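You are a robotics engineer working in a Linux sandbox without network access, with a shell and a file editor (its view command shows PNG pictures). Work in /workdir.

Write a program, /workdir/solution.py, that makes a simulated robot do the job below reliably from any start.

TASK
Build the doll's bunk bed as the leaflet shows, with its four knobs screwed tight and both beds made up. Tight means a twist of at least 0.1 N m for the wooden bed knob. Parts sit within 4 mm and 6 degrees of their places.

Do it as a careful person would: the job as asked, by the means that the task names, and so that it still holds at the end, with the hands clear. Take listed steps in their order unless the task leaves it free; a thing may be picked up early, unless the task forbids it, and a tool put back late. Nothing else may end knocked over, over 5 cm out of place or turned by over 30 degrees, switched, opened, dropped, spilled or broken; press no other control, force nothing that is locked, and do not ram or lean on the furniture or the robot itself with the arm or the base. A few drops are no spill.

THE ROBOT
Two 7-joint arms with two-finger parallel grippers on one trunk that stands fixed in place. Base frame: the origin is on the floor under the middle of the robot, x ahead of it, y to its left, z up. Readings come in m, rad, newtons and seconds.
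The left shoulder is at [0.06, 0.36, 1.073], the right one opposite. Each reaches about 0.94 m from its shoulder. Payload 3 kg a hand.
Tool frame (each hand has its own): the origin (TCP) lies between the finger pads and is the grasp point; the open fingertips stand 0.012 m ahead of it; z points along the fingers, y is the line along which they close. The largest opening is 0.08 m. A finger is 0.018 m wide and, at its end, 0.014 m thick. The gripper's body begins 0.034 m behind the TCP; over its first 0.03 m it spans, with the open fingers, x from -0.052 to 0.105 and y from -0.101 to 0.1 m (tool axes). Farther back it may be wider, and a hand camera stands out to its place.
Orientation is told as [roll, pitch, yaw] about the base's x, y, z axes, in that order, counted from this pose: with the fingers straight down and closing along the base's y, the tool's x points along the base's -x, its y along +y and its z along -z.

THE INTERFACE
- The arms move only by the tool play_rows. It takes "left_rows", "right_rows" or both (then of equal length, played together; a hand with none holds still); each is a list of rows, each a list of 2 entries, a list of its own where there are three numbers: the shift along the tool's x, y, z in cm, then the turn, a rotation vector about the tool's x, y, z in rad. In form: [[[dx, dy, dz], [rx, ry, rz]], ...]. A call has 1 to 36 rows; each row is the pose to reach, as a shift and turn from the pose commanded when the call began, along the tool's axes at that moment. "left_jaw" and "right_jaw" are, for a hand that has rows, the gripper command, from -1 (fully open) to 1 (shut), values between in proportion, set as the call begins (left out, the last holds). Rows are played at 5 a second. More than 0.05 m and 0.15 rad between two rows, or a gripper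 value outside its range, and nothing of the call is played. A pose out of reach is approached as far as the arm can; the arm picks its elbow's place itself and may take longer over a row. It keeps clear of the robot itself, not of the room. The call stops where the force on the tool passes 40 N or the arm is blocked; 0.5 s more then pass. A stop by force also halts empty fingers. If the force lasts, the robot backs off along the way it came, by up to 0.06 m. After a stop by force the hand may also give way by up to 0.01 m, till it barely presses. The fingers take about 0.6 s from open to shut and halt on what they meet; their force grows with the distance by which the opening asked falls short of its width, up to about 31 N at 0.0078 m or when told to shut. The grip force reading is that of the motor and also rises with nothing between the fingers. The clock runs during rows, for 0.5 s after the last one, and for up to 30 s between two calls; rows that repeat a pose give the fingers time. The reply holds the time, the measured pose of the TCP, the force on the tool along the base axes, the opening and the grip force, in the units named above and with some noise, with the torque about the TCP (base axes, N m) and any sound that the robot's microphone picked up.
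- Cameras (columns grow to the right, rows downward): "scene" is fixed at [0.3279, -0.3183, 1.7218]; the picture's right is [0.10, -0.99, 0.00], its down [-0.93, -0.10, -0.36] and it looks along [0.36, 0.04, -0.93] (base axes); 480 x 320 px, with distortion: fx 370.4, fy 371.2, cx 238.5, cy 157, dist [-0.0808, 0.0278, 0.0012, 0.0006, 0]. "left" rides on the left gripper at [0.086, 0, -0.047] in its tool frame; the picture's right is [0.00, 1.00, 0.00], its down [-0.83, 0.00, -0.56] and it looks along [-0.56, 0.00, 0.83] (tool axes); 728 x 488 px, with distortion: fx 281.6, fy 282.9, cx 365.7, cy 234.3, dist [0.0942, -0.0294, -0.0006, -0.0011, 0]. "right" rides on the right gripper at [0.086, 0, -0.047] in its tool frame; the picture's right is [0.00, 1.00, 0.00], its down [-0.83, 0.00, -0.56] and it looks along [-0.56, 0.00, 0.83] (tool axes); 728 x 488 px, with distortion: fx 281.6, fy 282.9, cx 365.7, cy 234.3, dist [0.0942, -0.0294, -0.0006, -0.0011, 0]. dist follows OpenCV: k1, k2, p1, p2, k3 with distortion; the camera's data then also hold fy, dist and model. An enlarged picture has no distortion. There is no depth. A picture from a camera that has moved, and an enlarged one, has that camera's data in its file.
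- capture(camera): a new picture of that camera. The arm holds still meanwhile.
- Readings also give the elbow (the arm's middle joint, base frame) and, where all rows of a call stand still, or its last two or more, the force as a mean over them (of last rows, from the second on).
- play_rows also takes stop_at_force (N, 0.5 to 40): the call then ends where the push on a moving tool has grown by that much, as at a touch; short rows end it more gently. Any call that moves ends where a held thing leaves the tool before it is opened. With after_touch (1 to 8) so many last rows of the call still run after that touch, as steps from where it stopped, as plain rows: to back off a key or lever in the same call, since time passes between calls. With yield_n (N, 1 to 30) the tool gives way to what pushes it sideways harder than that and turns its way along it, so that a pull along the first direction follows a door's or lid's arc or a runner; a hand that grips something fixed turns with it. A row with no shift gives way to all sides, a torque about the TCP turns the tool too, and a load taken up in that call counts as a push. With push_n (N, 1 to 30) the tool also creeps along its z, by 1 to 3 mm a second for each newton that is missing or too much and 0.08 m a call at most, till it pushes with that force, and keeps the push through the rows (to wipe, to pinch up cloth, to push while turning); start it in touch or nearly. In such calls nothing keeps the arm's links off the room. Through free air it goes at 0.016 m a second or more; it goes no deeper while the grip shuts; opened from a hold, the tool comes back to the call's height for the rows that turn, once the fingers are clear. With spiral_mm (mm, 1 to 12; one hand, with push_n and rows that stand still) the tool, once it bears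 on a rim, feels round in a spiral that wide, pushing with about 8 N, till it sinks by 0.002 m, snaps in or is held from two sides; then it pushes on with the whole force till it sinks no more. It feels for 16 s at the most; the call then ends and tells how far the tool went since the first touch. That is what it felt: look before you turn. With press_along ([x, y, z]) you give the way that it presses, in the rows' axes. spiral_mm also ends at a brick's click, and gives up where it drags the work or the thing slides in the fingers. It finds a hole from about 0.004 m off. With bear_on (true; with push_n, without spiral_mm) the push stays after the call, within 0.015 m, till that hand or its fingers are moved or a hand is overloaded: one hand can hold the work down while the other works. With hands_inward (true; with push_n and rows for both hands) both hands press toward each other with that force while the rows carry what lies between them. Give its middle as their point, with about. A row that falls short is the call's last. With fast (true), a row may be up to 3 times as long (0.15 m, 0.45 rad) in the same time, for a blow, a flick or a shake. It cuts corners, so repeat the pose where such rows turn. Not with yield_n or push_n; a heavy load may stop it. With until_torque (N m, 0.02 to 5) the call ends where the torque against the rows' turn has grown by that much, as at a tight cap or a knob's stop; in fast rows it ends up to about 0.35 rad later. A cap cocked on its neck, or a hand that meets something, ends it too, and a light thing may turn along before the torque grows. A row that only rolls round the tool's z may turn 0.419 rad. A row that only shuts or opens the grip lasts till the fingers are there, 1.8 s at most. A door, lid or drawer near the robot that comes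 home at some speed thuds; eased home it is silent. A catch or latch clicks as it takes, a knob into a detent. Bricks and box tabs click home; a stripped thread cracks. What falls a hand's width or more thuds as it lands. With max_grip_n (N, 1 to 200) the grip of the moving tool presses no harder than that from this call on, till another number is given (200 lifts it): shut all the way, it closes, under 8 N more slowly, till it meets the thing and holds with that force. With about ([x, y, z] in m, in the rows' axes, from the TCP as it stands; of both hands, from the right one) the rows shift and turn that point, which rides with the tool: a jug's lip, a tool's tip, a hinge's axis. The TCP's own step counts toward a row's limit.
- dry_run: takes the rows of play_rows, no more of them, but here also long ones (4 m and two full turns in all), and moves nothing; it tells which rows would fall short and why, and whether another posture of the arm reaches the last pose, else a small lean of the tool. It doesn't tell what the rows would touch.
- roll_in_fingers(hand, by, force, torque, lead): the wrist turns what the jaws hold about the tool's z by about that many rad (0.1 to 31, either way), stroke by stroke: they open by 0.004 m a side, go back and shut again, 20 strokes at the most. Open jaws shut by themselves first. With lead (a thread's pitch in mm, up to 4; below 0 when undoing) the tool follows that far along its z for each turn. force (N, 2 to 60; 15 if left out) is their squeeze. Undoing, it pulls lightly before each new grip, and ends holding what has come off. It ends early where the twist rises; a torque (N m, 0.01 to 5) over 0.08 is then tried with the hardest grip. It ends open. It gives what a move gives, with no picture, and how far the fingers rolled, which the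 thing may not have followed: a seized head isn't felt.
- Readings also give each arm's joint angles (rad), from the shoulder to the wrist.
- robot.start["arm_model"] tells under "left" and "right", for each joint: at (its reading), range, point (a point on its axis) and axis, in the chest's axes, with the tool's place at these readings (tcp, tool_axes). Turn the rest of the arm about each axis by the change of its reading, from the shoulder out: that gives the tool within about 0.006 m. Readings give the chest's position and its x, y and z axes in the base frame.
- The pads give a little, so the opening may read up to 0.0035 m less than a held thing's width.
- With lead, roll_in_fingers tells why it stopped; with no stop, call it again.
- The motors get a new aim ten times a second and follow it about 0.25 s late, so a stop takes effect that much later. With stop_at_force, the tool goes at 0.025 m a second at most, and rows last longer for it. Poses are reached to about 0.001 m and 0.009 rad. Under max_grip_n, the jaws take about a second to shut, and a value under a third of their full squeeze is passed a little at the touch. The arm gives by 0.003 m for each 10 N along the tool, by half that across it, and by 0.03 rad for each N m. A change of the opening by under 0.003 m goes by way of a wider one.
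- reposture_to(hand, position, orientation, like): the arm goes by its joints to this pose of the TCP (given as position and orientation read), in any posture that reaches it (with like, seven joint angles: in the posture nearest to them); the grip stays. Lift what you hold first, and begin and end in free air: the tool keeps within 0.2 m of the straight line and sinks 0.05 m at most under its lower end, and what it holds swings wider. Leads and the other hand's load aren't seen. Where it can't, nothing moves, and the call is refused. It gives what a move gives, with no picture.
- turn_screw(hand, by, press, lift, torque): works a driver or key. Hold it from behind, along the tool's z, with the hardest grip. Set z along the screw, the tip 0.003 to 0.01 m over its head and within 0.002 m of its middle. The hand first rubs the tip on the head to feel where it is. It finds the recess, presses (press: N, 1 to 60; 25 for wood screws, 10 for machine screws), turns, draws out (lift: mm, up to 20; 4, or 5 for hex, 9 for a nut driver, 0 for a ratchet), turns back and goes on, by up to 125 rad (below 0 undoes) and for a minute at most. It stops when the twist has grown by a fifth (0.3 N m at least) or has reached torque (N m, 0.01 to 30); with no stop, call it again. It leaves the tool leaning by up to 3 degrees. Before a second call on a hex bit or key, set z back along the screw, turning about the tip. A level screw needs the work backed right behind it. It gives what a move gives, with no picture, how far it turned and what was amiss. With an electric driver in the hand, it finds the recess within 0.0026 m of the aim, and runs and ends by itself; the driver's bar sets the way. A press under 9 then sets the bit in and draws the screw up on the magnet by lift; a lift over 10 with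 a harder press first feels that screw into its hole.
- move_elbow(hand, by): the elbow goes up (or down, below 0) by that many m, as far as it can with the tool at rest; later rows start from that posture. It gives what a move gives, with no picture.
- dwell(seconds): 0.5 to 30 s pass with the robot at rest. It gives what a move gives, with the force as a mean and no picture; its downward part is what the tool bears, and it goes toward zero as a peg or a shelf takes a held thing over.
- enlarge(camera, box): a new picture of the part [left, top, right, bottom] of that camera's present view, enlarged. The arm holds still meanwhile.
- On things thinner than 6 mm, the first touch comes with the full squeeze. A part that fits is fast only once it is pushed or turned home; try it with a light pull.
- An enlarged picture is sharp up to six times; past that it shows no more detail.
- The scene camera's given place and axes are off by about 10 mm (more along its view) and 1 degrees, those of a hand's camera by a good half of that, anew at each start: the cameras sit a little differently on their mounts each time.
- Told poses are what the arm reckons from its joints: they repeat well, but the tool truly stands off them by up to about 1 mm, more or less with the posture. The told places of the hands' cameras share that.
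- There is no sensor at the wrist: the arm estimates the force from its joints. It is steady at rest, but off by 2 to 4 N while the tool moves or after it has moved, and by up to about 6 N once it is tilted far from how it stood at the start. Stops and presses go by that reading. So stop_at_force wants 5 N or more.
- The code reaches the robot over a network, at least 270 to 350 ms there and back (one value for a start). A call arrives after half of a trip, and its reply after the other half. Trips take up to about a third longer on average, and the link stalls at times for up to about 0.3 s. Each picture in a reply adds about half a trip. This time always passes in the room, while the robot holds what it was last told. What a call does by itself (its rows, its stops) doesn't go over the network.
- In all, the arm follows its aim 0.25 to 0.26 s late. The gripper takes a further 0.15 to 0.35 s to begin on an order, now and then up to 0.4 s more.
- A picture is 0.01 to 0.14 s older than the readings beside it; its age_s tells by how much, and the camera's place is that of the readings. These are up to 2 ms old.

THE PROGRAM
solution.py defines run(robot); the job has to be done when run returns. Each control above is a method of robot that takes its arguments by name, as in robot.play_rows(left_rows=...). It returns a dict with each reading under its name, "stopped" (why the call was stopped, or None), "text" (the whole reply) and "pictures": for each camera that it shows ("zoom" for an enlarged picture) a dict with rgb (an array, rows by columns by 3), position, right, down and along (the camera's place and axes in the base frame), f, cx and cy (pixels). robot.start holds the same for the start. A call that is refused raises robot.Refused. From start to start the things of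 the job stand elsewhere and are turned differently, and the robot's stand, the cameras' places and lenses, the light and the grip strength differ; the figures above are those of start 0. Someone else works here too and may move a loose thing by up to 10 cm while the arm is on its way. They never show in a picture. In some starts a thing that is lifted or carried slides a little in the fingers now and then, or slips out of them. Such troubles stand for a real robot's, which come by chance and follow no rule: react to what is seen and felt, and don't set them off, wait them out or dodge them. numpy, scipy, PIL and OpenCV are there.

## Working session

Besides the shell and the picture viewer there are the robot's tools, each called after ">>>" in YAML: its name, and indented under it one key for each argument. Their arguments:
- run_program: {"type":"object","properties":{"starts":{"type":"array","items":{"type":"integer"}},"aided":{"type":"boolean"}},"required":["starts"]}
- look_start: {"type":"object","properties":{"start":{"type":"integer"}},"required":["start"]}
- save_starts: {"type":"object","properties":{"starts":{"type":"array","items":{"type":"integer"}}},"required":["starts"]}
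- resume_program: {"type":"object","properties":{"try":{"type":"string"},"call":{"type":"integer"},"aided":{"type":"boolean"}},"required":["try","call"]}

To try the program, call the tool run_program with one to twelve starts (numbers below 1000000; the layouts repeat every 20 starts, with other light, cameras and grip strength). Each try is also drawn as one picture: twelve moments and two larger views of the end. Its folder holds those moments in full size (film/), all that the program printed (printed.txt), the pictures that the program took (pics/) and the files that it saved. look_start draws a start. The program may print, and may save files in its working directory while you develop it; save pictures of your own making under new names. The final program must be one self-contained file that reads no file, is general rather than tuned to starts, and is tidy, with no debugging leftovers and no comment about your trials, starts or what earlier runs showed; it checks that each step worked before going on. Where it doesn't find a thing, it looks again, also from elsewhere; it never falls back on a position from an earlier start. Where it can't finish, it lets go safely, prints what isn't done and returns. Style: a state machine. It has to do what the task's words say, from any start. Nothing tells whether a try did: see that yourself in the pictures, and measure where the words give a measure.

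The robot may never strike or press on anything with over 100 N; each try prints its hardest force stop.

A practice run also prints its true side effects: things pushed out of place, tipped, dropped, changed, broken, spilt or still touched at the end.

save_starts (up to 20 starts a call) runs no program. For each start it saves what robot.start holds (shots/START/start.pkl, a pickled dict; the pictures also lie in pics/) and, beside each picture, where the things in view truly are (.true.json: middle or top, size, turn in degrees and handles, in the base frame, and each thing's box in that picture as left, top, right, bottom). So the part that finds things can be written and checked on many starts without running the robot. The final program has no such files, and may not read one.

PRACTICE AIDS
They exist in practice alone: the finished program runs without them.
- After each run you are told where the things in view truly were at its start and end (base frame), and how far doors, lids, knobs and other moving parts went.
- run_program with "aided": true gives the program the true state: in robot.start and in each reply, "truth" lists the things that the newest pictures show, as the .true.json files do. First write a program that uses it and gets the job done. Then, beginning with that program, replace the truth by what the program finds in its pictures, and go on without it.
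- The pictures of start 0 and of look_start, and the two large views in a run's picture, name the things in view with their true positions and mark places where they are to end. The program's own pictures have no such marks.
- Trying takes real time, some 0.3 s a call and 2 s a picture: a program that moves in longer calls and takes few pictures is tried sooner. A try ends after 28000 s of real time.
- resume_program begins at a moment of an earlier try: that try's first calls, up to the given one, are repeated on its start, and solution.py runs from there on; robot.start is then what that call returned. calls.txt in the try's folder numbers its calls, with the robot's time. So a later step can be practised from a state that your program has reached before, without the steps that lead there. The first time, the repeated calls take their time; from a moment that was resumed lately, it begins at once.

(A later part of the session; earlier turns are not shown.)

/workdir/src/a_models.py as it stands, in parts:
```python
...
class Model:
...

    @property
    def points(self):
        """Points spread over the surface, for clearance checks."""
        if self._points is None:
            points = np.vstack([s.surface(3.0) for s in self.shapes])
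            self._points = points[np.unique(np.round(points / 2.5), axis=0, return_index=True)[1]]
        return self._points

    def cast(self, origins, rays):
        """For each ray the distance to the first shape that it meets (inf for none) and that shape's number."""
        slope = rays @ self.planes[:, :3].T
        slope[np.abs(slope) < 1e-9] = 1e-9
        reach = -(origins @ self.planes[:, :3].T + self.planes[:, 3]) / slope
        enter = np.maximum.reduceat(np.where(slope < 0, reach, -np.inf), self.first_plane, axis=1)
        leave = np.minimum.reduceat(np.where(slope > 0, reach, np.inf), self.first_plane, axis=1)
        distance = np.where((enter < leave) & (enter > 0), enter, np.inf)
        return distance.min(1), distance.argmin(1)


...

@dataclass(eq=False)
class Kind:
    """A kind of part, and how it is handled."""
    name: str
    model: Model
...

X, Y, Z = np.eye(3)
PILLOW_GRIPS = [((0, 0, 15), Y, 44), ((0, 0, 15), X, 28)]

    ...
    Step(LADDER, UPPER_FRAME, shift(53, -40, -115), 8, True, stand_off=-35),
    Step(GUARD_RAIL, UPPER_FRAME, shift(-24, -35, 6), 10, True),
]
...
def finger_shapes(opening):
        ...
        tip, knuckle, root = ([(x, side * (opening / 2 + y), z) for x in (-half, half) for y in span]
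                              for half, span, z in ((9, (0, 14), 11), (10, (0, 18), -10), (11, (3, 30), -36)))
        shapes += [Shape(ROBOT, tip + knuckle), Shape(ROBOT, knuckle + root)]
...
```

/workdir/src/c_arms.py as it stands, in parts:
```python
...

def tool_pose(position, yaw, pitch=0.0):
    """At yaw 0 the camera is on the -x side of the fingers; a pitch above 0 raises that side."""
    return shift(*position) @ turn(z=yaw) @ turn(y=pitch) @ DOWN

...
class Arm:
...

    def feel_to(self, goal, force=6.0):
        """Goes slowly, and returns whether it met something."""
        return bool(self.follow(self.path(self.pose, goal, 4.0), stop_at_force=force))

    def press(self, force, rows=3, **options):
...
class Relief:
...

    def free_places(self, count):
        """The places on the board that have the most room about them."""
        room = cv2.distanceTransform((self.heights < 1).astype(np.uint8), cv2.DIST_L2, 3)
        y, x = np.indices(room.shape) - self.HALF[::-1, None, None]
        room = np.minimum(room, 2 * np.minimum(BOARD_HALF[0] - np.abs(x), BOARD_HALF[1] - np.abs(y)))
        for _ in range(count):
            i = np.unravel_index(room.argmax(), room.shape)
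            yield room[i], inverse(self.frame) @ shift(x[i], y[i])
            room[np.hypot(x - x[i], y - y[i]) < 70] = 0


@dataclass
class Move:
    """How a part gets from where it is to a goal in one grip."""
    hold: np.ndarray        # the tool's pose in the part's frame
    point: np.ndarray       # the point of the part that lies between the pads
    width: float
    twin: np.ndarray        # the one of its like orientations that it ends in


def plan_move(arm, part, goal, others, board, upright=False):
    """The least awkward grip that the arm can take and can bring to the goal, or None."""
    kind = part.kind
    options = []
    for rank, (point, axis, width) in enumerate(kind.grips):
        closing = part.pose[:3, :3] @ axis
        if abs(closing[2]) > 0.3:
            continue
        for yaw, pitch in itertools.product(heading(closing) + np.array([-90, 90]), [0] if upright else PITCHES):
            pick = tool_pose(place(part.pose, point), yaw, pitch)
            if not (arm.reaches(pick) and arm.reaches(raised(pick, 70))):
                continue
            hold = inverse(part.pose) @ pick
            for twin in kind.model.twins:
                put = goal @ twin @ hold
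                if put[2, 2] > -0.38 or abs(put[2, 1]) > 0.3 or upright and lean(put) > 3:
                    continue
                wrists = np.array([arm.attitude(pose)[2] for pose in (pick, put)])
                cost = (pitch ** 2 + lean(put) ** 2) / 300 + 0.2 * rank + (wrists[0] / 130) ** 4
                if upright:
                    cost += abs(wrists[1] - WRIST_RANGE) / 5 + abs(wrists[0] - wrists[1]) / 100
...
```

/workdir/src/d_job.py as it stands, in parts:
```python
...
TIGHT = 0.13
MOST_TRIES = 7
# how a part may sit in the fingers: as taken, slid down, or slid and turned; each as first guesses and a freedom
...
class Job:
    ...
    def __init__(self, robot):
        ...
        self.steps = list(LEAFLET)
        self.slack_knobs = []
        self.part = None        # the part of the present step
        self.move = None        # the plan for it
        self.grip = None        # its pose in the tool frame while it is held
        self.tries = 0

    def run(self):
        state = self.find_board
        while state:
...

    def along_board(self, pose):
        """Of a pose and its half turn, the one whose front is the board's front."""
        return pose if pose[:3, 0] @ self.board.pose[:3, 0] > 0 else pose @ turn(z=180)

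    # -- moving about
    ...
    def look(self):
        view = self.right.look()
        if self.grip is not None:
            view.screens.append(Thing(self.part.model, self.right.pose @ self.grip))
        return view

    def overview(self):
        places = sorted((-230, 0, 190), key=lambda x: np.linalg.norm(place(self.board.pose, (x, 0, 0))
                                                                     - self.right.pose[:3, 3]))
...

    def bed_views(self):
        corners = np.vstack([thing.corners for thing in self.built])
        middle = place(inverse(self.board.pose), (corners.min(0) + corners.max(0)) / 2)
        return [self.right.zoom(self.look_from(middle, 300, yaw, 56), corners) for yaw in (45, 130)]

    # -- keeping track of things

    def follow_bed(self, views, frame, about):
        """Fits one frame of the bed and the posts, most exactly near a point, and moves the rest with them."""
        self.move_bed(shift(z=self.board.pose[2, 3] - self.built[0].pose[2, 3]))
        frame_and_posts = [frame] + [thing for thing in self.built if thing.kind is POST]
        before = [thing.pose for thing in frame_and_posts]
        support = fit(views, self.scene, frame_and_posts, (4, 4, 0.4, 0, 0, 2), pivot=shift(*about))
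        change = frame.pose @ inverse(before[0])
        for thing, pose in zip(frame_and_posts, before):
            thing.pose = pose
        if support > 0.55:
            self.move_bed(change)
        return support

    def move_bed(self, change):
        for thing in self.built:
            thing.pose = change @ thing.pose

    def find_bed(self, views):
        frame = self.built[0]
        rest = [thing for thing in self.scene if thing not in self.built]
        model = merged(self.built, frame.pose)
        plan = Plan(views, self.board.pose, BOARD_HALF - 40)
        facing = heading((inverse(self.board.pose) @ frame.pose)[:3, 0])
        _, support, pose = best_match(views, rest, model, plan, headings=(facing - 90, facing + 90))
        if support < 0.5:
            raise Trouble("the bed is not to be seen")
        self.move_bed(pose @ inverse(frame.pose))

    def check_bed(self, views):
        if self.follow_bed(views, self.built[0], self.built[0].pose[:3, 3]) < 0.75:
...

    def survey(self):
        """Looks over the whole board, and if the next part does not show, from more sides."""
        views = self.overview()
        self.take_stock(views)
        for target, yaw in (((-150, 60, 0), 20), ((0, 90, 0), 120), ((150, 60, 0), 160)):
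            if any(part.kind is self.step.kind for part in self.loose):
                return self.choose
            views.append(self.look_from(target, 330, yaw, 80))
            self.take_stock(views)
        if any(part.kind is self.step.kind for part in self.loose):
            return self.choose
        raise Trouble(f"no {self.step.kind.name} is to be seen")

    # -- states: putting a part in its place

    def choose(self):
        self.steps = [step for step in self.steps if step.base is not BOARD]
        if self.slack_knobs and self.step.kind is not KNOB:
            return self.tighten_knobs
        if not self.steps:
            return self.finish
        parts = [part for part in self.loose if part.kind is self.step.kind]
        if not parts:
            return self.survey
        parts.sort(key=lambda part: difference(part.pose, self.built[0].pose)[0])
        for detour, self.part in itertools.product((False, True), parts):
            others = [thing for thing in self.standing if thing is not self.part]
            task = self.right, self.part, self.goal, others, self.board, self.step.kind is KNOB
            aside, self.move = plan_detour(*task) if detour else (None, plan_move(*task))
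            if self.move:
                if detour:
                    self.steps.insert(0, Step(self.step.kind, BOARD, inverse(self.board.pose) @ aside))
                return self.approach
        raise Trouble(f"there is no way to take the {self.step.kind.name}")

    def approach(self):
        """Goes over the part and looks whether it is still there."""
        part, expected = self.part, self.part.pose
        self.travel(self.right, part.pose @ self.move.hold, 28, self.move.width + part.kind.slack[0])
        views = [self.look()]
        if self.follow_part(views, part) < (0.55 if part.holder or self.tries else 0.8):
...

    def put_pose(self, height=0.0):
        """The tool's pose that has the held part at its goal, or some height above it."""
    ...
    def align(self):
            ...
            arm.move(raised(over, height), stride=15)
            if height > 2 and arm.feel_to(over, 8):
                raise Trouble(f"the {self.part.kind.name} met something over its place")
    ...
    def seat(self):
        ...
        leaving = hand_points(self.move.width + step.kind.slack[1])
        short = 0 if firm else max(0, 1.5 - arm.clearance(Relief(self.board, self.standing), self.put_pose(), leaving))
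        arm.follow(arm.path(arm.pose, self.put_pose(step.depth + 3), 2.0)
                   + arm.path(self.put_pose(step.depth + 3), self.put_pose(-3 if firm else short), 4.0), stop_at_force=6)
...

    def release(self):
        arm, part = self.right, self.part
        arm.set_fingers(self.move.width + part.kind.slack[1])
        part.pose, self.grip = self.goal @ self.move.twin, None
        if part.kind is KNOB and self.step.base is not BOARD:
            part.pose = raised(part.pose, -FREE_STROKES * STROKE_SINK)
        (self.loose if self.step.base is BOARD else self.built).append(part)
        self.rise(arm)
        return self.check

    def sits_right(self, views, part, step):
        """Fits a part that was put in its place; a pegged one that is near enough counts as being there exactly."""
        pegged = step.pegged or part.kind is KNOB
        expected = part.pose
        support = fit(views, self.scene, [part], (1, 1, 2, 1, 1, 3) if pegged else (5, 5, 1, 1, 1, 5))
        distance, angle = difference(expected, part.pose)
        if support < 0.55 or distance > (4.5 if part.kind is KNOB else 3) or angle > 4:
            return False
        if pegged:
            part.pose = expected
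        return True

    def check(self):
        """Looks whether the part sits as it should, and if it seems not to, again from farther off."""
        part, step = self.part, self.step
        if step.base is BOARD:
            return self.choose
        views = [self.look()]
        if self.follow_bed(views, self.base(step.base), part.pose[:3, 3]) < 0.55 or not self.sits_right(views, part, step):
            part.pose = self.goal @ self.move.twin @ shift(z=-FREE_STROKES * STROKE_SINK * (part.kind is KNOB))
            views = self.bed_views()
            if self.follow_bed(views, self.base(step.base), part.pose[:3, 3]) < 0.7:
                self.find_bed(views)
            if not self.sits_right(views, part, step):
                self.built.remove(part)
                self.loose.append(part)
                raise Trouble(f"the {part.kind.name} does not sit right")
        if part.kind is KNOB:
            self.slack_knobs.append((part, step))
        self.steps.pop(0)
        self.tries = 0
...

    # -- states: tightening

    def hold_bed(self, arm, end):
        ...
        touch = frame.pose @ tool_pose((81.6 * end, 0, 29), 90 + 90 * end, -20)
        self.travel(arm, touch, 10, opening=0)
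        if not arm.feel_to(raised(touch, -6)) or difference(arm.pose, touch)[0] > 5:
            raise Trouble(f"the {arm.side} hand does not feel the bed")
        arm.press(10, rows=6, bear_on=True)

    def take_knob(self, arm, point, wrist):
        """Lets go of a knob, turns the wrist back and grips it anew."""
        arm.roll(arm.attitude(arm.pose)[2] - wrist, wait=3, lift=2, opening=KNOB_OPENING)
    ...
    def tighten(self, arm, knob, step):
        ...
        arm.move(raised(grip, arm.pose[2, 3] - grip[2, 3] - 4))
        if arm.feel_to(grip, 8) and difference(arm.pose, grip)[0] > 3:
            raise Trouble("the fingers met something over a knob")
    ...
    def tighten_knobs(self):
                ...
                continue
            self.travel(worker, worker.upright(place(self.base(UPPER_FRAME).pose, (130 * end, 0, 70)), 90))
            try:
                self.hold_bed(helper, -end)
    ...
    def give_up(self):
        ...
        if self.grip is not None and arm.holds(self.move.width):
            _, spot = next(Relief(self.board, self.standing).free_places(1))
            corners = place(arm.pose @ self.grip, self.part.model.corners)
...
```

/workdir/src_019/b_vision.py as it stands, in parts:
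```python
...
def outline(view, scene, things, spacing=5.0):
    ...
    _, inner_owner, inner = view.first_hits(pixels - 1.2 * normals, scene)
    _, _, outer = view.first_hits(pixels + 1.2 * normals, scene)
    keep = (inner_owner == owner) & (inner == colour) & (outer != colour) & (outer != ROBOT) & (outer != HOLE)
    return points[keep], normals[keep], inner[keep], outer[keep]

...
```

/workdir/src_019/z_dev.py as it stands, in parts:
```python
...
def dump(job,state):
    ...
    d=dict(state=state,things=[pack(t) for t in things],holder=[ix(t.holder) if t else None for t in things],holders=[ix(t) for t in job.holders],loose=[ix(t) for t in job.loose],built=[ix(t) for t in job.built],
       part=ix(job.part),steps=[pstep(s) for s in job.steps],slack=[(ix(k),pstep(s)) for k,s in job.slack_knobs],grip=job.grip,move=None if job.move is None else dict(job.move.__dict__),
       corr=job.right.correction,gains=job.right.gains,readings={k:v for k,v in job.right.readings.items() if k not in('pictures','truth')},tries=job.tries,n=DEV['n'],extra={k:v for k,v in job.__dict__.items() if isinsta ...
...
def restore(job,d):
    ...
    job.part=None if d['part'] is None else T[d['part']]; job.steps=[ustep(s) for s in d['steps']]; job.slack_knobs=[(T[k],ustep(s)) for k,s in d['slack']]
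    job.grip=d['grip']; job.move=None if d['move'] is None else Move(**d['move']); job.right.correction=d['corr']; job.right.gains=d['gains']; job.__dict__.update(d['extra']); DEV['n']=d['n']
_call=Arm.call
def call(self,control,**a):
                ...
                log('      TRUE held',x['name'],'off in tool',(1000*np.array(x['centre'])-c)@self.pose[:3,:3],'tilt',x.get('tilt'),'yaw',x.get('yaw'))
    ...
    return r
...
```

```bash
cd /workdir && cp -r src src_020 && cat > dev/ed.py <<'E'
A,B,C,D,Z='/workdir/src/a_models.py','/workdir/src/b_vision.py','/workdir/src/c_arms.py','/workdir/src/d_job.py','/workdir/src/z_dev.py'
def sub(f,a,b):
    s=open(f).read(); assert s.count(a)==1,(f,a,s.count(a)); open(f,'w').write(s.replace(a,b))
def span(f,a,b,new):
    s=open(f).read(); assert s.count(a)==1,(a,s.count(a)); i=s.index(a); j=len(s) if b is None else s.index(b,i); open(f,'w').write(s[:i]+new+s[j:])
E
python - <<'E'
import sys; sys.path.insert(0,'dev'); from ed import *
sub(A,'''    def cast(self, origins, rays):
        """For each ray the distance to the first shape that it meets (inf for none) and that shape's number."""''',
'''    def cast(self, origins, rays, margin=0.0):
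        """For each ray the distance to the first shape that it meets (inf for none) and that shape's number."""''')
sub(A,"+ self.planes[:, 3]) / slope","+ self.planes[:, 3] - margin) / slope")
sub(A,"(enter < leave) & (enter > 0)","(enter < leave) & (leave > 0)")
span(A,"    @property\n    def rests","X, Y, Z = np.eye(3)",'''    @property
    def rests(self):
        return [self.model.resting(turn(*tilt)) for tilt in self.tilts]


''')
sub(A,"    def cast(self",'''    def resting(self, orientation):
        """The pose with this orientation in which it touches the level z = 0, its middle over the origin."""
        x, y, _ = place(orientation, self.middle)
        return shift(-x, -y, -place(orientation, self.corners)[:, 2].min()) @ orientation

    def cast(self''')
span(A,"PILLOW_GRIPS = ","\n\n@dataclass(eq=False)\nclass Step",'''BOX_TILTS = (0, 0), (0, 90), (90, 0)


def pillow(name, colour):
    grips = [((0, 0, z), axis, width) for z in (15, 8) for axis, width in ((Y, 44), (X, 28))]
    return Kind(name, Model([cushion(colour, (28, 44, 16), 5)], HALF_TURN), grips, squeeze=6, tilts=BOX_TILTS)


BOARD = Kind("board", Model([block(GREEN, 0, 0, 760, 320, (-9, 0))]), [])
BOARD_HALF = BOARD.model.corners.max(0)[:2]
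LOWER_FRAME = Kind("lower frame", Model(frame_shapes(40, 16, 8.6), HALF_TURN), [])
UPPER_FRAME = Kind("upper frame", Model(frame_shapes(16, 0, 8) + [hole(x, -35, 5, 16) for x in (-59, 11, 38, 68)]),
                   [((x, y, 14), Y, 10) for y in (-35, 35) for x in (0, -12, 12, -24, 24, -40, 40)],
                   slack=(16, 14), lookalike=turn(z=180))
MATTRESS = Kind("mattress", Model([cushion(CLOTH, (158, 56, 22), 3.5)], HALF_TURN),
                [((x, 0, z), Y, 56) for x in (0, -20, 20, -45, 45, -65, 65) for z in (18, 11, 4)]
                + [((x, 0, 11), Z, 22) for x in (-65, 65)],
                slack=(22, 12), squeeze=10, fall=4.5, tilts=BOX_TILTS)
BLUE_PILLOW, PURPLE_PILLOW = pillow("blue pillow", BLUE), pillow("purple pillow", PURPLE)
POST = Kind("post", Model([block(WOOD, 0, 0, 8, 8, (0, 15)), block(WHITE, 0, 0, 14, 14, (15, 90)),
                           turned(METAL, [(3, 90), (3, 112), (1.5, 114)])], QUARTER_TURNS),
            [((0, 0, z), axis, 14) for z in (85, 70, 55) for axis in (X, Y)],
            holder=Model([block(WOOD, 0, 0, 24, 24, (0, 17))]), in_holder=2, tilts=((0, 90),))
KNOB = Kind("knob", Model([turned(WOOD, [(11.1, 0), (11.2, 13), (10.4, 16), (8, 18.8), (4, 20.4)])],
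                          [turn(z=a) for a in range(30, 360, 30)]),
            [((0, 0, 15.5), turn(z=a)[:3, 0], 22) for a in range(0, 180, 30)] + [((0, 0, 8), Y, 22)],
            slack=(18, 10), tilts=((0, 0), (0, 90), (0, 180)))
LADDER = Kind("ladder", Model(ladder_shapes()),
              [((x, y, z), X, 6) for y, z in ((-9, 139), (-6, 133), (-4, 134), (4, 134)) for x in (-15, 15)]
              + [((0, -5, 75), X, 36)],
              slack=(9, 8), holder=Model([block(WOOD, 0, -5, 48, 17, (0, 27))]), lookalike=shift(y=-10) @ turn(z=180),
              tilts=((90, 0), (-85.6, 0)))
GUARD_RAIL = Kind("guard rail", Model(guard_rail_shapes(), HALF_TURN),
                  [((0, 0, 37), Y, 7), *[((x, y, 21), X, 8) for x in (-35, 35) for y in (-2, 2)], ((0, 0, 31.5), Z, 11)],
                  slack=(16, 9), holder=Model([block(WOOD, 0, 0, 90, 16, (0, 12))]), in_holder=2, tilts=((90, 0),))
''')
sub(A,"shift(-24, -35, 6), 10, True),","shift(-24, -35, 6), 10, True, stand_off=-35),")
sub(A,"((9, (0, 14), 11),","((9, (0, 14), 12),")
sub(B,'''    _, _, outer = view.first_hits(pixels + 1.2 * normals, scene)
    keep = (inner_owner == owner) & (inner == colour) & (outer != colour) & (outer != ROBOT) & (outer != HOLE)
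''','''    outer, beyond = (view.first_hits(pixels + k * normals, scene)[2] for k in (1.2, 3.5))
    keep = (inner_owner == owner) & (inner == colour) & (outer == beyond) & ~np.isin(outer, (ROBOT, HOLE))
    keep &= outer != colour
''')
sub(C,'''    def feel_to(self, goal, force=6.0):
        """Goes slowly, and returns whether it met something."""
        return bool(self.follow(self.path(self.pose, goal, 4.0), stop_at_force=force))
''','''    def feel_to(self, *waypoints, force=8.0):
        """Goes slowly, and returns whether it met something."""
        poses = [pose for start, goal in zip([self.pose, *waypoints], waypoints) for pose in self.path(start, goal, 4.0)]
        return bool(self.follow(poses, stop_at_force=force))
''')
span(C,"    def free_places(self, count):",None,'''    def free_places(self, count):
        """The places on the board that have the most room about them."""
        room = cv2.distanceTransform((self.heights < 1).astype(np.uint8), cv2.DIST_L2, 3)
        y, x = np.indices(room.shape) - self.HALF[::-1, None, None]
        room = np.minimum(room, 2 * np.minimum(BOARD_HALF[0] - np.abs(x), BOARD_HALF[1] - np.abs(y)))
        for _ in range(count):
            i = np.unravel_index(room.argmax(), room.shape)
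            yield inverse(self.frame) @ shift(x[i], y[i])
            room[np.hypot(x - x[i], y - y[i]) < 70] = 0

    def set_downs(self, kind):
        """The poses in which a part could lie on the board by itself."""
        for spot, rest, angle in itertools.product(self.free_places(5), kind.rests, range(0, 360, 45)):
            pose = spot @ turn(z=angle) @ rest
            on_board = np.abs(place(self.frame @ pose, kind.model.corners)[:, :2]) < BOARD_HALF + 5
            if on_board.all() and self.gap(pose, kind.model.points, wide=True) > -1:
                yield pose


# ---------------------------------------------------------------- planning how to take a part

BACK_OFF = shift(z=-12)
FINGER_GAP = 1.5


@dataclass
class Move:
    """How a part gets from where it is to a goal in one grip."""
    hold: np.ndarray        # the tool's pose in the part's frame
    point: np.ndarray       # the point of the part that lies between the pads
    width: float
    twin: np.ndarray        # the one of its like orientations that it ends in
    opening: float = 0      # with which the fingers go round it


def moves_in_reach(arm, kind, start, goal, upright):
    """The grips that the arm reaches at both ends of a move, the least awkward first."""
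    options = []
    for rank, (point, axis, width) in enumerate(kind.grips):
        for closing, pitch in itertools.product(np.outer((1, -1), start[:3, :3] @ axis), [0] if upright else PITCHES):
            if abs(closing[2]) > 0.6:
                break
            pick = tool_pose(place(start, point), heading(closing) - 90, pitch, np.degrees(np.arcsin(closing[2])))
            hold = inverse(start) @ pick
            for twin in kind.model.twins:
                put = goal @ twin @ hold
                if put[2, 2] > -0.38 or abs(put[2, 1]) > 0.3 or upright and lean(put) > 3:
                    continue
                wrists = np.array([arm.attitude(pose)[2] for pose in (pick, put)])
                cost = (pitch ** 2 + lean(put) ** 2) / 300 + 0.2 * rank + (wrists[0] / 130) ** 4
                if upright:
                    cost += abs(wrists[1] - WRIST_RANGE) / 5 + abs(wrists[0] - wrists[1]) / 100
                else:
                    cost += (wrists[1] / 130) ** 4 + difference(start, goal @ twin)[1] / 30
                options.append((cost, pick, put, Move(hold, np.array(point, float), width, twin)))
    for _, pick, put, move in sorted(options, key=lambda option: option[0]):
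        if all(map(arm.reaches, (pick, put, raised(pick, 70), raised(put, 50)))):
            yield move


def comes_free(model, pose, hold, points):
    """Whether the open hand can draw back from a part and then rise, without touching it."""
    back = model.cast(place(hold, points), np.tile(-hold[:3, 2], (len(points), 1)), 0.7)[0]
    up = model.cast(place(hold @ BACK_OFF, points), np.tile(pose[2, :3], (len(points), 1)), 0.7)[0]
    return back.min() > -BACK_OFF[2, 3] and np.isinf(up).all()


def plan_move(arm, relief, kind, start, goal, upright=False):
    """The best move for which the hand has room, if need be with the fingers less wide open; or None."""
    for slack in (kind.slack[0], 6):
        for move in moves_in_reach(arm, kind, start, goal, upright):
            move.opening = move.width + slack
            ends = ((start, hand_points(move.opening), FINGER_GAP),
                    (goal @ move.twin, hand_points(move.width + kind.slack[1]), FINGER_GAP - kind.fall))
            for pose, points, gap in ends:
                lift = max(0, gap - arm.clearance(relief, pose @ move.hold, points))
                move.hold = shift(*(lift * pose[2, :3])) @ move.hold
            x, _, z = place(inverse(move.hold), move.point)
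            if abs(x) < 8.5 and -8.5 < z < 8.5 and all(
                    arm.clearance(relief, pose @ move.hold @ back, points) > gap - 0.5
                    and comes_free(kind.model, pose, move.hold, points)
                    for pose, points, gap in ends for back in (np.eye(4), BACK_OFF)):
                return move
    return None


def plan_set_down(arm, relief, kind, start, aside):
    """A move to a pose on the board, and where it ends: a squat part may be let go leaning, to settle by itself."""
    squat = np.ptp(place(aside, kind.model.corners)[:, 2]) < 1.2 * np.ptp(kind.model.corners, axis=0).min()
    middle = place(aside, kind.model.middle)[:2]
    for tip in [(0, 0)] + [(0, 25), (0, -25), (25, 0)] * int(squat and kind.model.radius < 30):
        end = shift(*middle, inverse(relief.frame)[2, 3]) @ kind.model.resting(shift(*-aside[:3, 3]) @ aside @ turn(*tip))
        move = plan_move(arm, relief, kind, start, end)
        if move:
            return move, end
    return None


def plan_route(arm, relief, kind, start, goal, upright):
    """The first move on the way to a goal, and where it ends: at the goal, or on the board for a new grip."""
    move = plan_move(arm, relief, kind, start, goal, upright)
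    if move:
        return move, goal
    if not plan_move(arm, relief, kind, start, start):
        return None
    asides, nearer = list(relief.set_downs(kind)), []
    for stage in range(3):
        targets, nearer = nearer[::len(nearer) // 6 + 1], []
        for aside in asides:
            if (any(plan_set_down(arm, relief, kind, aside, target) for target in targets) if stage
                    else plan_move(arm, relief, kind, aside, goal, upright)):
                first = plan_set_down(arm, relief, kind, start, aside)
                if first:
                    return first
                nearer.append(aside)
    return None
''')
sub(C,'''def tool_pose(position, yaw, pitch=0.0):
    """At yaw 0 the camera is on the -x side of the fingers; a pitch above 0 raises that side."""
    return shift(*position) @ turn(z=yaw) @ turn(y=pitch) @ DOWN''','''def tool_pose(position, yaw, pitch=0.0, roll=0.0):
    """At yaw 0 the camera is on the -x side of the fingers; a pitch above 0 raises that side."""
    return shift(*position) @ turn(z=yaw) @ turn(x=roll) @ turn(y=pitch) @ DOWN''')
E
cat dev/p2.py; sed -n 1,30p dev/p1.py
```

```text
exec(open('/workdir/dev/t.py').read())
st=pickle.load(open('/workdir/shots/0/start.pkl','rb'))
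class R: start=st
def T(k,u,v,z=0): return Thing(k.model,BP@shift(u,v,z),k)
def fresh(n):
    job=Job(R); job.board=Thing(BOARD.model,BP,BOARD)
    job.built=[T(LOWER_FRAME,0,30)]
    job.loose=[T(UPPER_FRAME,260,95),T(MATTRESS,225,-15),T(MATTRESS,225,-110),T(BLUE_PILLOW,352,-15),T(PURPLE_PILLOW,352,-110),T(GUARD_RAIL,-175,-80,2),T(LADDER,-310,-85)]+[T(POST,u,115,2) for u in(-160,-220,-280,-340)]+[T(KNOB,u,45) for u in(-160,-220,-280,-340)]
    job.holders=[Thing(t.kind.holder,raised(t.pose,-t.kind.in_holder)) for t in job.loose if t.kind.holder]
    for _ in range(n):
        p=next(t for t in job.loose if t.kind is job.step.kind); p.pose=job.goal; job.loose.remove(p); job.built.append(p); job.steps.pop(0)
    return job
def desc(job,p):
    l,y,w=job.right.attitude(p); return rel(p)[:3].round(0),'yaw',round(y+45),'lean',round(lean(p)),'wr',round(w)
def trial(n,pose):
    job=fresh(n); k=job.step.kind
    p=next(t for t in job.loose if t.kind is k); job.loose=[t for t in job.loose if t.kind is not k]+[p]; p.pose=pose; p.holder=None
    out=[]; t=time.time()
    for _ in range(3):
        try: job.choose()
        except Trouble as e: out.append('FAIL'); break
        out.append('%s%d>%d'%('aside ' if job.step.base is BOARD else '',lean(job.part.pose@job.move.hold),lean(job.goal@job.move.twin@job.move.hold)))
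        job.part.pose=job.goal@job.move.twin
        if job.step.base is not BOARD: break
    return ' '.join(out)+' (%.0fs)'%(time.time()-t)
if __name__=='__main__':
  print([place(r,LADDER.model.corners)[:,2].round(1).min() for r in LADDER.rests], np.sort(place(LADDER.rests[1],LADDER.model.corners)[:,2].round(1))[:12])
  for n in (2,3,4,5):
    for u,v in ((-180,-10),(-100,-90)):
        print(n,u,v,[trial(n,BP@shift(u,v)@turn(z=a)@POST.rests[0]) for a in range(0,360,60)])
exec(open('/workdir/dev/t.py').read())
st=pickle.load(open('/workdir/shots/0/start.pkl','rb'))
class R: start=st
job=Job(R); job.board=Thing(BOARD.model,BP,BOARD)
def T(k,u,v,z=0): return Thing(k.model,BP@shift(u,v,z),k)
job.built=[T(LOWER_FRAME,0,30)]
job.loose=[T(UPPER_FRAME,260,95),T(MATTRESS,225,-15),T(MATTRESS,225,-110),T(BLUE_PILLOW,352,-15),T(PURPLE_PILLOW,352,-110),T(GUARD_RAIL,-175,-80,2),T(LADDER,-310,-85)]+[T(POST,u,115,2) for u in(-340,-280,-220,-160)]+[T(KNOB,u,45) for u in(-340,-280,-220,-160)]
job.holders=[Thing(t.kind.holder,raised(t.pose,-t.kind.in_holder)) for t in job.loose if t.kind.holder]
def desc(p):
    l,y,w=job.right.attitude(p); return rel(p)[:3].round(0),'yaw',round(y+45),'lean',round(lean(p)),'wr',round(w)
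while job.steps:
    t=time.time()
    try: job.choose()
    except Trouble as e: print(e); job.steps.pop(0); continue
    print(job.step.kind.name,*desc(job.part.pose@job.move.hold),'->',*desc(job.goal@job.move.twin@job.move.hold),round(time.time()-t,1))
    job.part.pose=job.goal@job.move.twin
    if job.step.base is not BOARD: job.loose.remove(job.part); job.built.append(job.part)
    job.steps.pop(0)
for x in (-230,0,190): 
    p=looking_at(place(BP,(x,40,0)),390,45,72); print(*desc(p),job.right.reaches(p))
for y,s in ((150, 60), (90, 75), (10, 56)):
    p=looking_at(place(BP,(0,30,30)),245,y-45,s); print(*desc(p),job.right.reaches(p))
```

```bash
cd /workdir && python - <<'E'
import sys; sys.path.insert(0,'dev'); from ed import *
sub(A,"[((x, y, 14), Y, 10) for y","[((x, y, 18.5), Y, 10) for y")
sub(D,"""        self.slack_knobs = []
""","""        self.placed, self.slack_knobs = [], []      # both as (part, step)
""")
span(D,"    def bed_views(self):","    def move_bed(self",'''    def bed_views(self):
        corners = np.vstack([thing.corners for thing in self.built])
        middle = place(inverse(self.board.pose), (corners.min(0) + corners.max(0)) / 2)
        return [self.right.zoom(self.look_from(middle, 300, yaw, 56), corners) for yaw in (45, 130)]

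    def views_around(self, point):
        """Pictures of a point from as far to either side as the arm can go, and from between."""
        length = heading(self.board.pose[:3, 0])
        poses = [looking_at(point, 240, length + yaw, 64) for yaw in range(-30, 211, 15)]
        poses = [pose for pose in poses if self.right.reaches(pose) and self.right.reaches(raised(pose, 60))]
        views = []
        for pose in poses[::max(1, (len(poses) - 1) // 2)][:3]:
            self.travel(self.right, pose)
            views.append(self.look())
        return views

    # -- keeping track of things

    def follow_bed(self, views, frame, about):
        """Fits one frame of the bed, the posts and the knobs, most exactly near a point; the rest moves with them."""
        self.move_bed(shift(z=self.board.pose[2, 3] - self.built[0].pose[2, 3]))
        rigid = [frame] + [thing for thing in self.built if thing.kind in (POST, KNOB)]
        before = [thing.pose for thing in rigid]
        support, change = 0, np.eye(4)
        for reach in (3, 9):
            if support < 0.75:
                better = fit(views, self.scene, rigid, (reach + 1, reach + 1, 0.4, 0, 0, 2), reach, shift(*about))
                if better > support + 0.05:
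                    support, change = better, frame.pose @ inverse(before[0])
                for thing, pose in zip(rigid, before):
                    thing.pose = pose
        if support > 0.55:
            self.move_bed(change)
        return support

''')
span(D,"    def survey(self):","    def put_pose(self",'''    def survey(self):
        """Looks over the whole board and round the last part in hand; if the next part does not show, elsewhere."""
        views = self.overview()
        if self.part:
            views += self.views_around(place(self.part.pose, self.part.model.middle))
        self.take_stock(views)
        for target, yaw in (((-150, 60, 0), 20), ((0, 90, 0), 120), ((150, 60, 0), 160)):
            if self.steps and not self.candidates():
                views.append(self.look_from(target, 330, yaw, 80))
                self.take_stock(views)
        if self.steps and not self.candidates():
            raise Trouble(f"no {self.step.kind.name} is to be seen")
        return self.choose

    # -- states: putting a part in its place

    def route(self, part, without=None):
        relief = Relief(self.board, [thing for thing in self.standing if thing not in (part, without)])
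        return plan_route(self.right, relief, part.kind, part.pose, self.goal, upright=part.kind is KNOB)

    def choose(self):
        self.steps = [step for step in self.steps if step.base is not BOARD]
        if self.slack_knobs and self.step.kind is not KNOB:
            return self.tighten_knobs
        if not self.steps:
            return self.inspect
        if not self.candidates():
            return self.survey
        for part in self.candidates():
            route = self.route(part)
            if route:
                return self.begin(part, *route)
        return self.clear_way

    def clear_way(self):
        """Sets aside a loose part that leaves the fingers no room at the one that is needed."""
        for part, other in itertools.product(self.candidates(), self.loose):
            near = difference(part.pose, other.pose)[0] < part.model.radius + other.model.radius + 40
            if other is not part and near and not other.holder and self.route(part, without=other):
                relief = Relief(self.board, [thing for thing in self.standing if thing is not other])
                for aside in Relief(self.board, self.standing).set_downs(other.kind):
                    route = plan_set_down(self.right, relief, other.kind, other.pose, aside)
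                    if route:
                        return self.begin(other, *route)
        raise Trouble(f"there is no way to take the {self.step.kind.name}")

    def begin(self, part, move, end):
        self.part, self.move = part, move
        if not np.allclose(end, self.goal):
            self.steps.insert(0, Step(part.kind, BOARD, inverse(self.board.pose) @ end))
        return self.approach

    def approach(self):
        """Goes over the part and looks whether it is still there."""
        part, expected = self.part, self.part.pose
        self.travel(self.right, part.pose @ self.move.hold @ BACK_OFF, 28, self.move.opening)
        if self.follow_part([self.look()], part) < (0.55 if part.holder or self.tries else 0.8):
            raise Trouble(f"the {part.kind.name} is not where it was")
        distance, angle = difference(expected, part.pose)
        return self.grasp if distance < 6 and angle < 6 else self.choose

    def grasp(self):
        arm, part = self.right, self.part
        pick = part.pose @ self.move.hold
        behind = pick @ BACK_OFF
        arm.move(raised(behind, max(0, arm.pose[2, 3] - behind[2, 3] - 10)))
        if arm.feel_to(behind, pick) and difference(arm.pose, pick)[0] > 3:
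            raise Trouble(f"the fingers met something over the {part.kind.name}")
        arm.set_fingers(0, max_grip_n=part.kind.squeeze)
        if abs(arm.opening - self.move.width + 0.7) > 2.5:
            self.let_go(self.move.opening)
            raise Trouble(f"the fingers missed the {part.kind.name}")
        grip = inverse(arm.pose) @ part.pose
        self.grip = shift(y=-place(grip, self.move.point)[1]) @ grip
        self.loose.remove(part)
        part.holder = None
        arm.move(raised(arm.pose, 30), stride=10)
        return self.carry

    def let_go(self, opening):
        arm = self.right
        arm.set_fingers(opening)
        self.grip = None
        if lean(arm.pose) > 10:
            arm.move(arm.pose @ BACK_OFF, stride=4)

''')
sub(D,'''    def along_board(self, pose):
        """Of a pose and its half turn, the one whose front is the board's front."""
        return pose if pose[:3, 0] @ self.board.pose[:3, 0] > 0 else pose @ turn(z=180)
''','''    def candidates(self):
        """The loose parts that would do for the next step, the nearest to the bed first."""
        kind = next(step.kind for step in self.steps if step.base is not BOARD)
        return sorted((part for part in self.loose if part.kind is kind),
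                      key=lambda part: difference(part.pose, self.built[0].pose)[0])
''')
sub(D,"arm.feel_to(over, 8)","arm.feel_to(over)")
sub(D,"arm.feel_to(grip, 8)","arm.feel_to(grip)")
sub(D,"arm.feel_to(raised(touch, -6))","arm.feel_to(raised(touch, -6), force=6)")
sub(D,"""        short = 0 if firm else max(0, 1.5 - arm.clearance(Relief(self.board, self.standing), self.put_pose(), leaving))
""","""        room = arm.clearance(Relief(self.board, self.standing), self.put_pose(), leaving)
        short = 0 if firm else max(0, FINGER_GAP + 1 - room)
""")
span(D,"    def release(self):","    # -- states: tightening",'''    def release(self):
        part = self.part
        part.pose = self.goal @ self.move.twin
        (self.loose if self.step.base is BOARD else self.built).append(part)
        self.let_go(self.move.width + part.kind.slack[1])
        self.rise(self.right)
        if self.step.base is not BOARD:
            return self.check
        self.loose.remove(part)
        self.tries += 1
        return self.survey if self.tries < MOST_TRIES else self.give_up

    def sits_right(self, views, part, step):
        """Fits a part that was put in its place; a pegged one that is near enough counts as being there exactly."""
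        pegged = step.pegged or part.kind is KNOB
        goal = raised(self.base(step.base).pose @ step.place, -FREE_STROKES * STROKE_SINK * (part.kind is KNOB))
        part.pose = expected = min((goal @ twin for twin in part.model.twins),
                                   key=lambda pose: difference(pose, part.pose)[1])
        support = fit(views, self.scene, [part], (1, 1, 2, 1, 1, 3) if pegged else (5, 5, 1, 1, 1, 5))
        distance, angle = difference(expected, part.pose)
        if support < 0.55 or distance > (4.5 if part.kind is KNOB else 3) or angle > 4:
            return False
        if pegged:
            part.pose = expected
        return True

    def take_back(self, part):
        self.built.remove(part)
        self.loose.append(part)
        self.part = part
        raise Trouble(f"the {part.kind.name} does not sit right")

    def check(self):
        """Looks whether the part sits as it should, and if it seems not to, again from farther off."""
        part, step = self.part, self.step
        views = [self.look()]
        if self.follow_bed(views, self.base(step.base), part.pose[:3, 3]) < 0.55 or not self.sits_right(views, part, step):
            views = self.bed_views()
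            self.check_bed(views)
            if not self.sits_right(views, part, step):
                self.take_back(part)
        if part.kind is KNOB:
            self.slack_knobs.append((part, step))
        self.placed.append((part, self.steps.pop(0)))
        self.tries = 0
        return self.choose

    def inspect(self):
        """Looks at the finished bed from two sides; what is out of place on the top bunk is done again."""
        views = self.bed_views()
        self.check_bed(views)
        for part, step in self.placed[::-1]:
            if step.base is UPPER_FRAME and part.kind is not KNOB and not self.sits_right(views, part, step):
                self.placed.remove((part, step))
                self.steps.append(step)
                self.take_back(part)
        return self.finish

''')
sub(D,'''        self.travel(arm, touch, 10, opening=0)
''','''        self.travel(arm, touch, 10, opening=0)
        if arm is self.right:
            before = frame.pose
            if self.follow_bed([self.look()], frame, frame.pose[:3, 3]) < 0.6:
                raise Trouble("the bed is not where it was")
            touch = frame.pose @ inverse(before) @ touch
''')
sub(D,"""            self.travel(worker, worker.upright(place(self.base(UPPER_FRAME).pose, (130 * end, 0, 70)), 90))
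""","""            self.travel(self.right, self.right.upright(place(self.base(UPPER_FRAME).pose, (130, 0, 70)), 90))
""")
sub(D,"""        self.grip = None
        if arm.opening > 2:
            arm.set_fingers(min(arm.opening + 8, 80))
        self.rise(arm)
""","""        if self.grip is not None:
            below = Relief(self.board, self.standing).gap(arm.pose @ self.grip, self.part.model.points)
            self.part.pose, self.grip = raised(arm.pose @ self.grip, -max(below, 0)), None
        arm.set_fingers(min(arm.opening + 8, 80))
        self.rise(arm)
""")
sub(D,"_, spot = next(Relief","spot = next(Relief")
sub(D,"MOST_TRIES = 7","MOST_TRIES = 9")
sub(Z,"slack=[(ix(k),pstep(s)) for k,s in job.slack_knobs],","slack=[(ix(k),pstep(s)) for k,s in job.slack_knobs],placed=[(ix(k),pstep(s)) for k,s in job.placed],")
sub(Z,"    job.grip=d['grip'];","    job.placed=[(T[k],ustep(s)) for k,s in d.get('placed',[])]\n    job.grip=d['grip'];")
sub(Z,"finish inspect regrip'","finish inspect clear_way'")
sub(Z,"""    if control not in('capture','enlarge'):
        ex=[l[:150] for l in r['text'].split('\\n') if not l.startswith((""","""        if job.slack_knobs and job.steps[0].kind is not KNOB:
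            def near(name):
                C=[x for x in T if name in x['name'] and 'centre' in x]
                return min(C,key=lambda x:np.linalg.norm(1000*np.array(x['centre'][:2])-self.pose[:2,3]))['yaw'] if C else np.nan
            tr='post/knob %.0f/%.0f fr %.0f'%(near('post')-near('upper'),(near('knob')-near('upper')+180)%360-180,near('upper'))
    if control not in('capture','enlarge'):
        ex=[l[:150] for l in r['text'].split('\\n') if not l.startswith(('stops so far',""")
sub(Z,"r[self.side+'_torque'][2],(r['stopped']","r[self.side+'_torque'][2],tr,(r['stopped']")
E
cat > dev/p2.py <<'E'
exec(open('/workdir/dev/t.py').read())
class R: start=ST0
def T(k,u,v,z=0): return Thing(k.model,BP@shift(u,v,z),k)
def fresh(n):
    job=Job(R); job.board=Thing(BOARD.model,BP,BOARD)
    job.built=[T(LOWER_FRAME,0,30)]
    job.loose=[T(UPPER_FRAME,260,95),T(MATTRESS,225,-15),T(MATTRESS,225,-110),T(BLUE_PILLOW,352,-15),T(PURPLE_PILLOW,352,-110),T(GUARD_RAIL,-175,-80,2),T(LADDER,-310,-85)]+[T(POST,u,115,2) for u in(-160,-220,-280,-340)]+[T(KNOB,u,45) for u in(-160,-220,-280,-340)]
    for t in job.loose:
        if t.kind.holder: t.holder=Thing(t.kind.holder,raised(t.pose,-t.kind.in_holder)); job.holders.append(t.holder)
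    for _ in range(n):
        p=next(t for t in job.loose if t.kind is job.step.kind); p.pose=job.goal; job.loose.remove(p); job.built.append(p); job.steps.pop(0)
    return job
def desc(job,p):
    l,y,w=job.right.attitude(p); return rel(p)[:3].round(1),'yaw',round(y+45),'lean',round(lean(p)),'wr',round(w)
def plan(job):
    s=job.choose()
    if s==job.clear_way: s=s()
def settle(job):
    p=job.goal@job.move.twin
    if job.step.base is BOARD:
        k=job.part.kind; c=place(p,k.model.middle)
        for rest in k.rests:
            for tw in k.model.twins:
                up=(rest@tw)[2,:3]
                if 0.85<up@p[2,:3]<0.999:
                    ax=np.cross(p[:3,:3]@up,Z); q=turn(*(unit(ax)*np.degrees(np.arcsin(np.linalg.norm(ax)))))@shift(*-p[:3,3])@p
                    if k is not KNOB or abs(up[1])<0.01: return shift(*c[:2],729)@k.model.resting(q)
    return p
def go(job):
    out=[]; t=time.time()
    for _ in range(4):
        try: plan(job)
        except Trouble as e: out.append('FAIL'); break
        out.append('%s%d>%d'%(('a' if job.part.kind is job.steps[1].kind else job.part.kind.name) if job.step.base is BOARD else '',lean(job.part.pose@job.move.hold),lean(job.goal@job.move.twin@job.move.hold)))
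        job.part.pose=settle(job)
        if job.step.base is not BOARD: break
    return ' '.join(out)+' (%.0fs)'%(time.time()-t)
def trial(n,pose):
    job=fresh(n); k=job.step.kind
    p=next(t for t in job.loose if t.kind is k); job.loose=[t for t in job.loose if t.kind is not k]+[p]; p.pose=pose; p.holder=None
    return go(job)
E
cat > dev/p1.py <<'E'
exec(open('/workdir/dev/p2.py').read())
job=fresh(0)
while job.steps:
    t=time.time(); plan(job)
    print(job.step.kind.name,*desc(job,job.part.pose@job.move.hold),'->',*desc(job,job.goal@job.move.twin@job.move.hold),job.move.opening,round(time.time()-t,1))
    job.part.pose=job.goal@job.move.twin
    if job.step.base is not BOARD: job.loose.remove(job.part); job.built.append(job.part)
    job.steps.pop(0)
job=loadjob('020_start41','147'); print(go(job), desc(job,job.part.pose),job.move.point,job.move.opening)
E
ls runs/020_start41/s1* | tail -3; nproc; python dev/p1.py
```

```text
runs/020_start41/s141_survey.pkl
runs/020_start41/s147_choose.pkl
runs/020_start41/s147_recover.pkl
2
mattress [225. -15.  20.] yaw 180 lean 0 wr 93 -> [ 0. 30. 41.] yaw 180 lean 0 wr 75 78 0.9
blue pillow [352.  -15.   16.1] yaw 180 lean 24 wr 98 -> [-58.   30.   59.1] yaw 180 lean 24 wr 71 64 0.2
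post [-160.  115.   87.] yaw 90 lean 0 wr -31 -> [ 89.  68. 110.] yaw 90 lean 0 wr -10 34 0.3
post [-220.  115.   87.] yaw 90 lean 0 wr -36 -> [-89.  68. 110.] yaw 90 lean 0 wr -23 34 0.3
post [-280.  115.   87.] yaw 90 lean 0 wr -42 -> [ 89.  -8. 110.] yaw 90 lean 0 wr -6 34 0.5
post [-340.  115.   87.] yaw 90 lean 0 wr -47 -> [-89.  -8. 110.] yaw 90 lean 0 wr -21 34 0.4
upper frame [220.   60.   18.5] yaw 180 lean 0 wr 88 -> [-40.   -5.  133.5] yaw 180 lean 0 wr 74 26 0.8
knob [-160.    45.    20.5] yaw 30 lean 12 wr -89 -> [218.   44.   20.5] yaw 60 lean 12 wr -31 40 4.3
knob [218.   44.   15.5] yaw 150 lean 0 wr 59 -> [-89.   -8.  153.5] yaw 240 lean 0 wr 129 40 0.1
knob [-220.    45.    15.5] yaw 180 lean 0 wr 55 -> [-89.   68.  153.5] yaw 240 lean 0 wr 127 40 0.1
knob [-280.    45.    15.5] yaw 270 lean 0 wr 139 -> [ 89.   -8.  153.5] yaw 240 lean 0 wr 144 40 0.1
knob [-340.    45.    15.5] yaw 270 lean 0 wr 133 -> [ 89.   68.  153.5] yaw 240 lean 0 wr 140 40 0.2
mattress [ 225.  -110.    20.1] yaw 180 lean 0 wr 98 -> [ -0.   30.  140.1] yaw 180 lean 0 wr 75 78 0.6
purple pillow [ 352. -110.   15.] yaw 90 lean 0 wr 14 -> [-58.  30. 157.] yaw 90 lean 0 wr -19 48 0.2
ladder [-325.   -94.   144.5] yaw 90 lean 0 wr -46 -> [ 38.  -19.  144.5] yaw 90 lean 0 wr -9 15 0.4
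guard rail [-175.  -80.   39.] yaw 180 lean 0 wr 63 -> [-24.  -5. 158.] yaw 180 lean 0 wr 75 23 0.3
12>12 (1s) (array([  1.3,  29.4, 114.8]), 'yaw', 180, 'lean', 0, 'wr', 75) [-12.  -35.   18.5] 16
```

```bash
cd /workdir; ls; wc -l src/*.py; cat build.sh
```

```text
build.sh
dev
lg.sh
log.txt
mont.py
pics
runs
shots
solution.py
src
src_019
src_020
start0
tab.py
truth.pkl
  310 src/a_models.py
  373 src/b_vision.py
  305 src/c_arms.py
  617 src/d_job.py
  120 src/z_dev.py
 1725 total
#!/bin/bash
# ./build.sh final | ./build.sh dev 'extra python'
cd /workdir
cat src/[a-y]_*.py > solution.py
if [ "$1" = dev ]; then cat src/z_dev.py >> solution.py; echo "$2" >> solution.py; fi
python -c "import solution"
```

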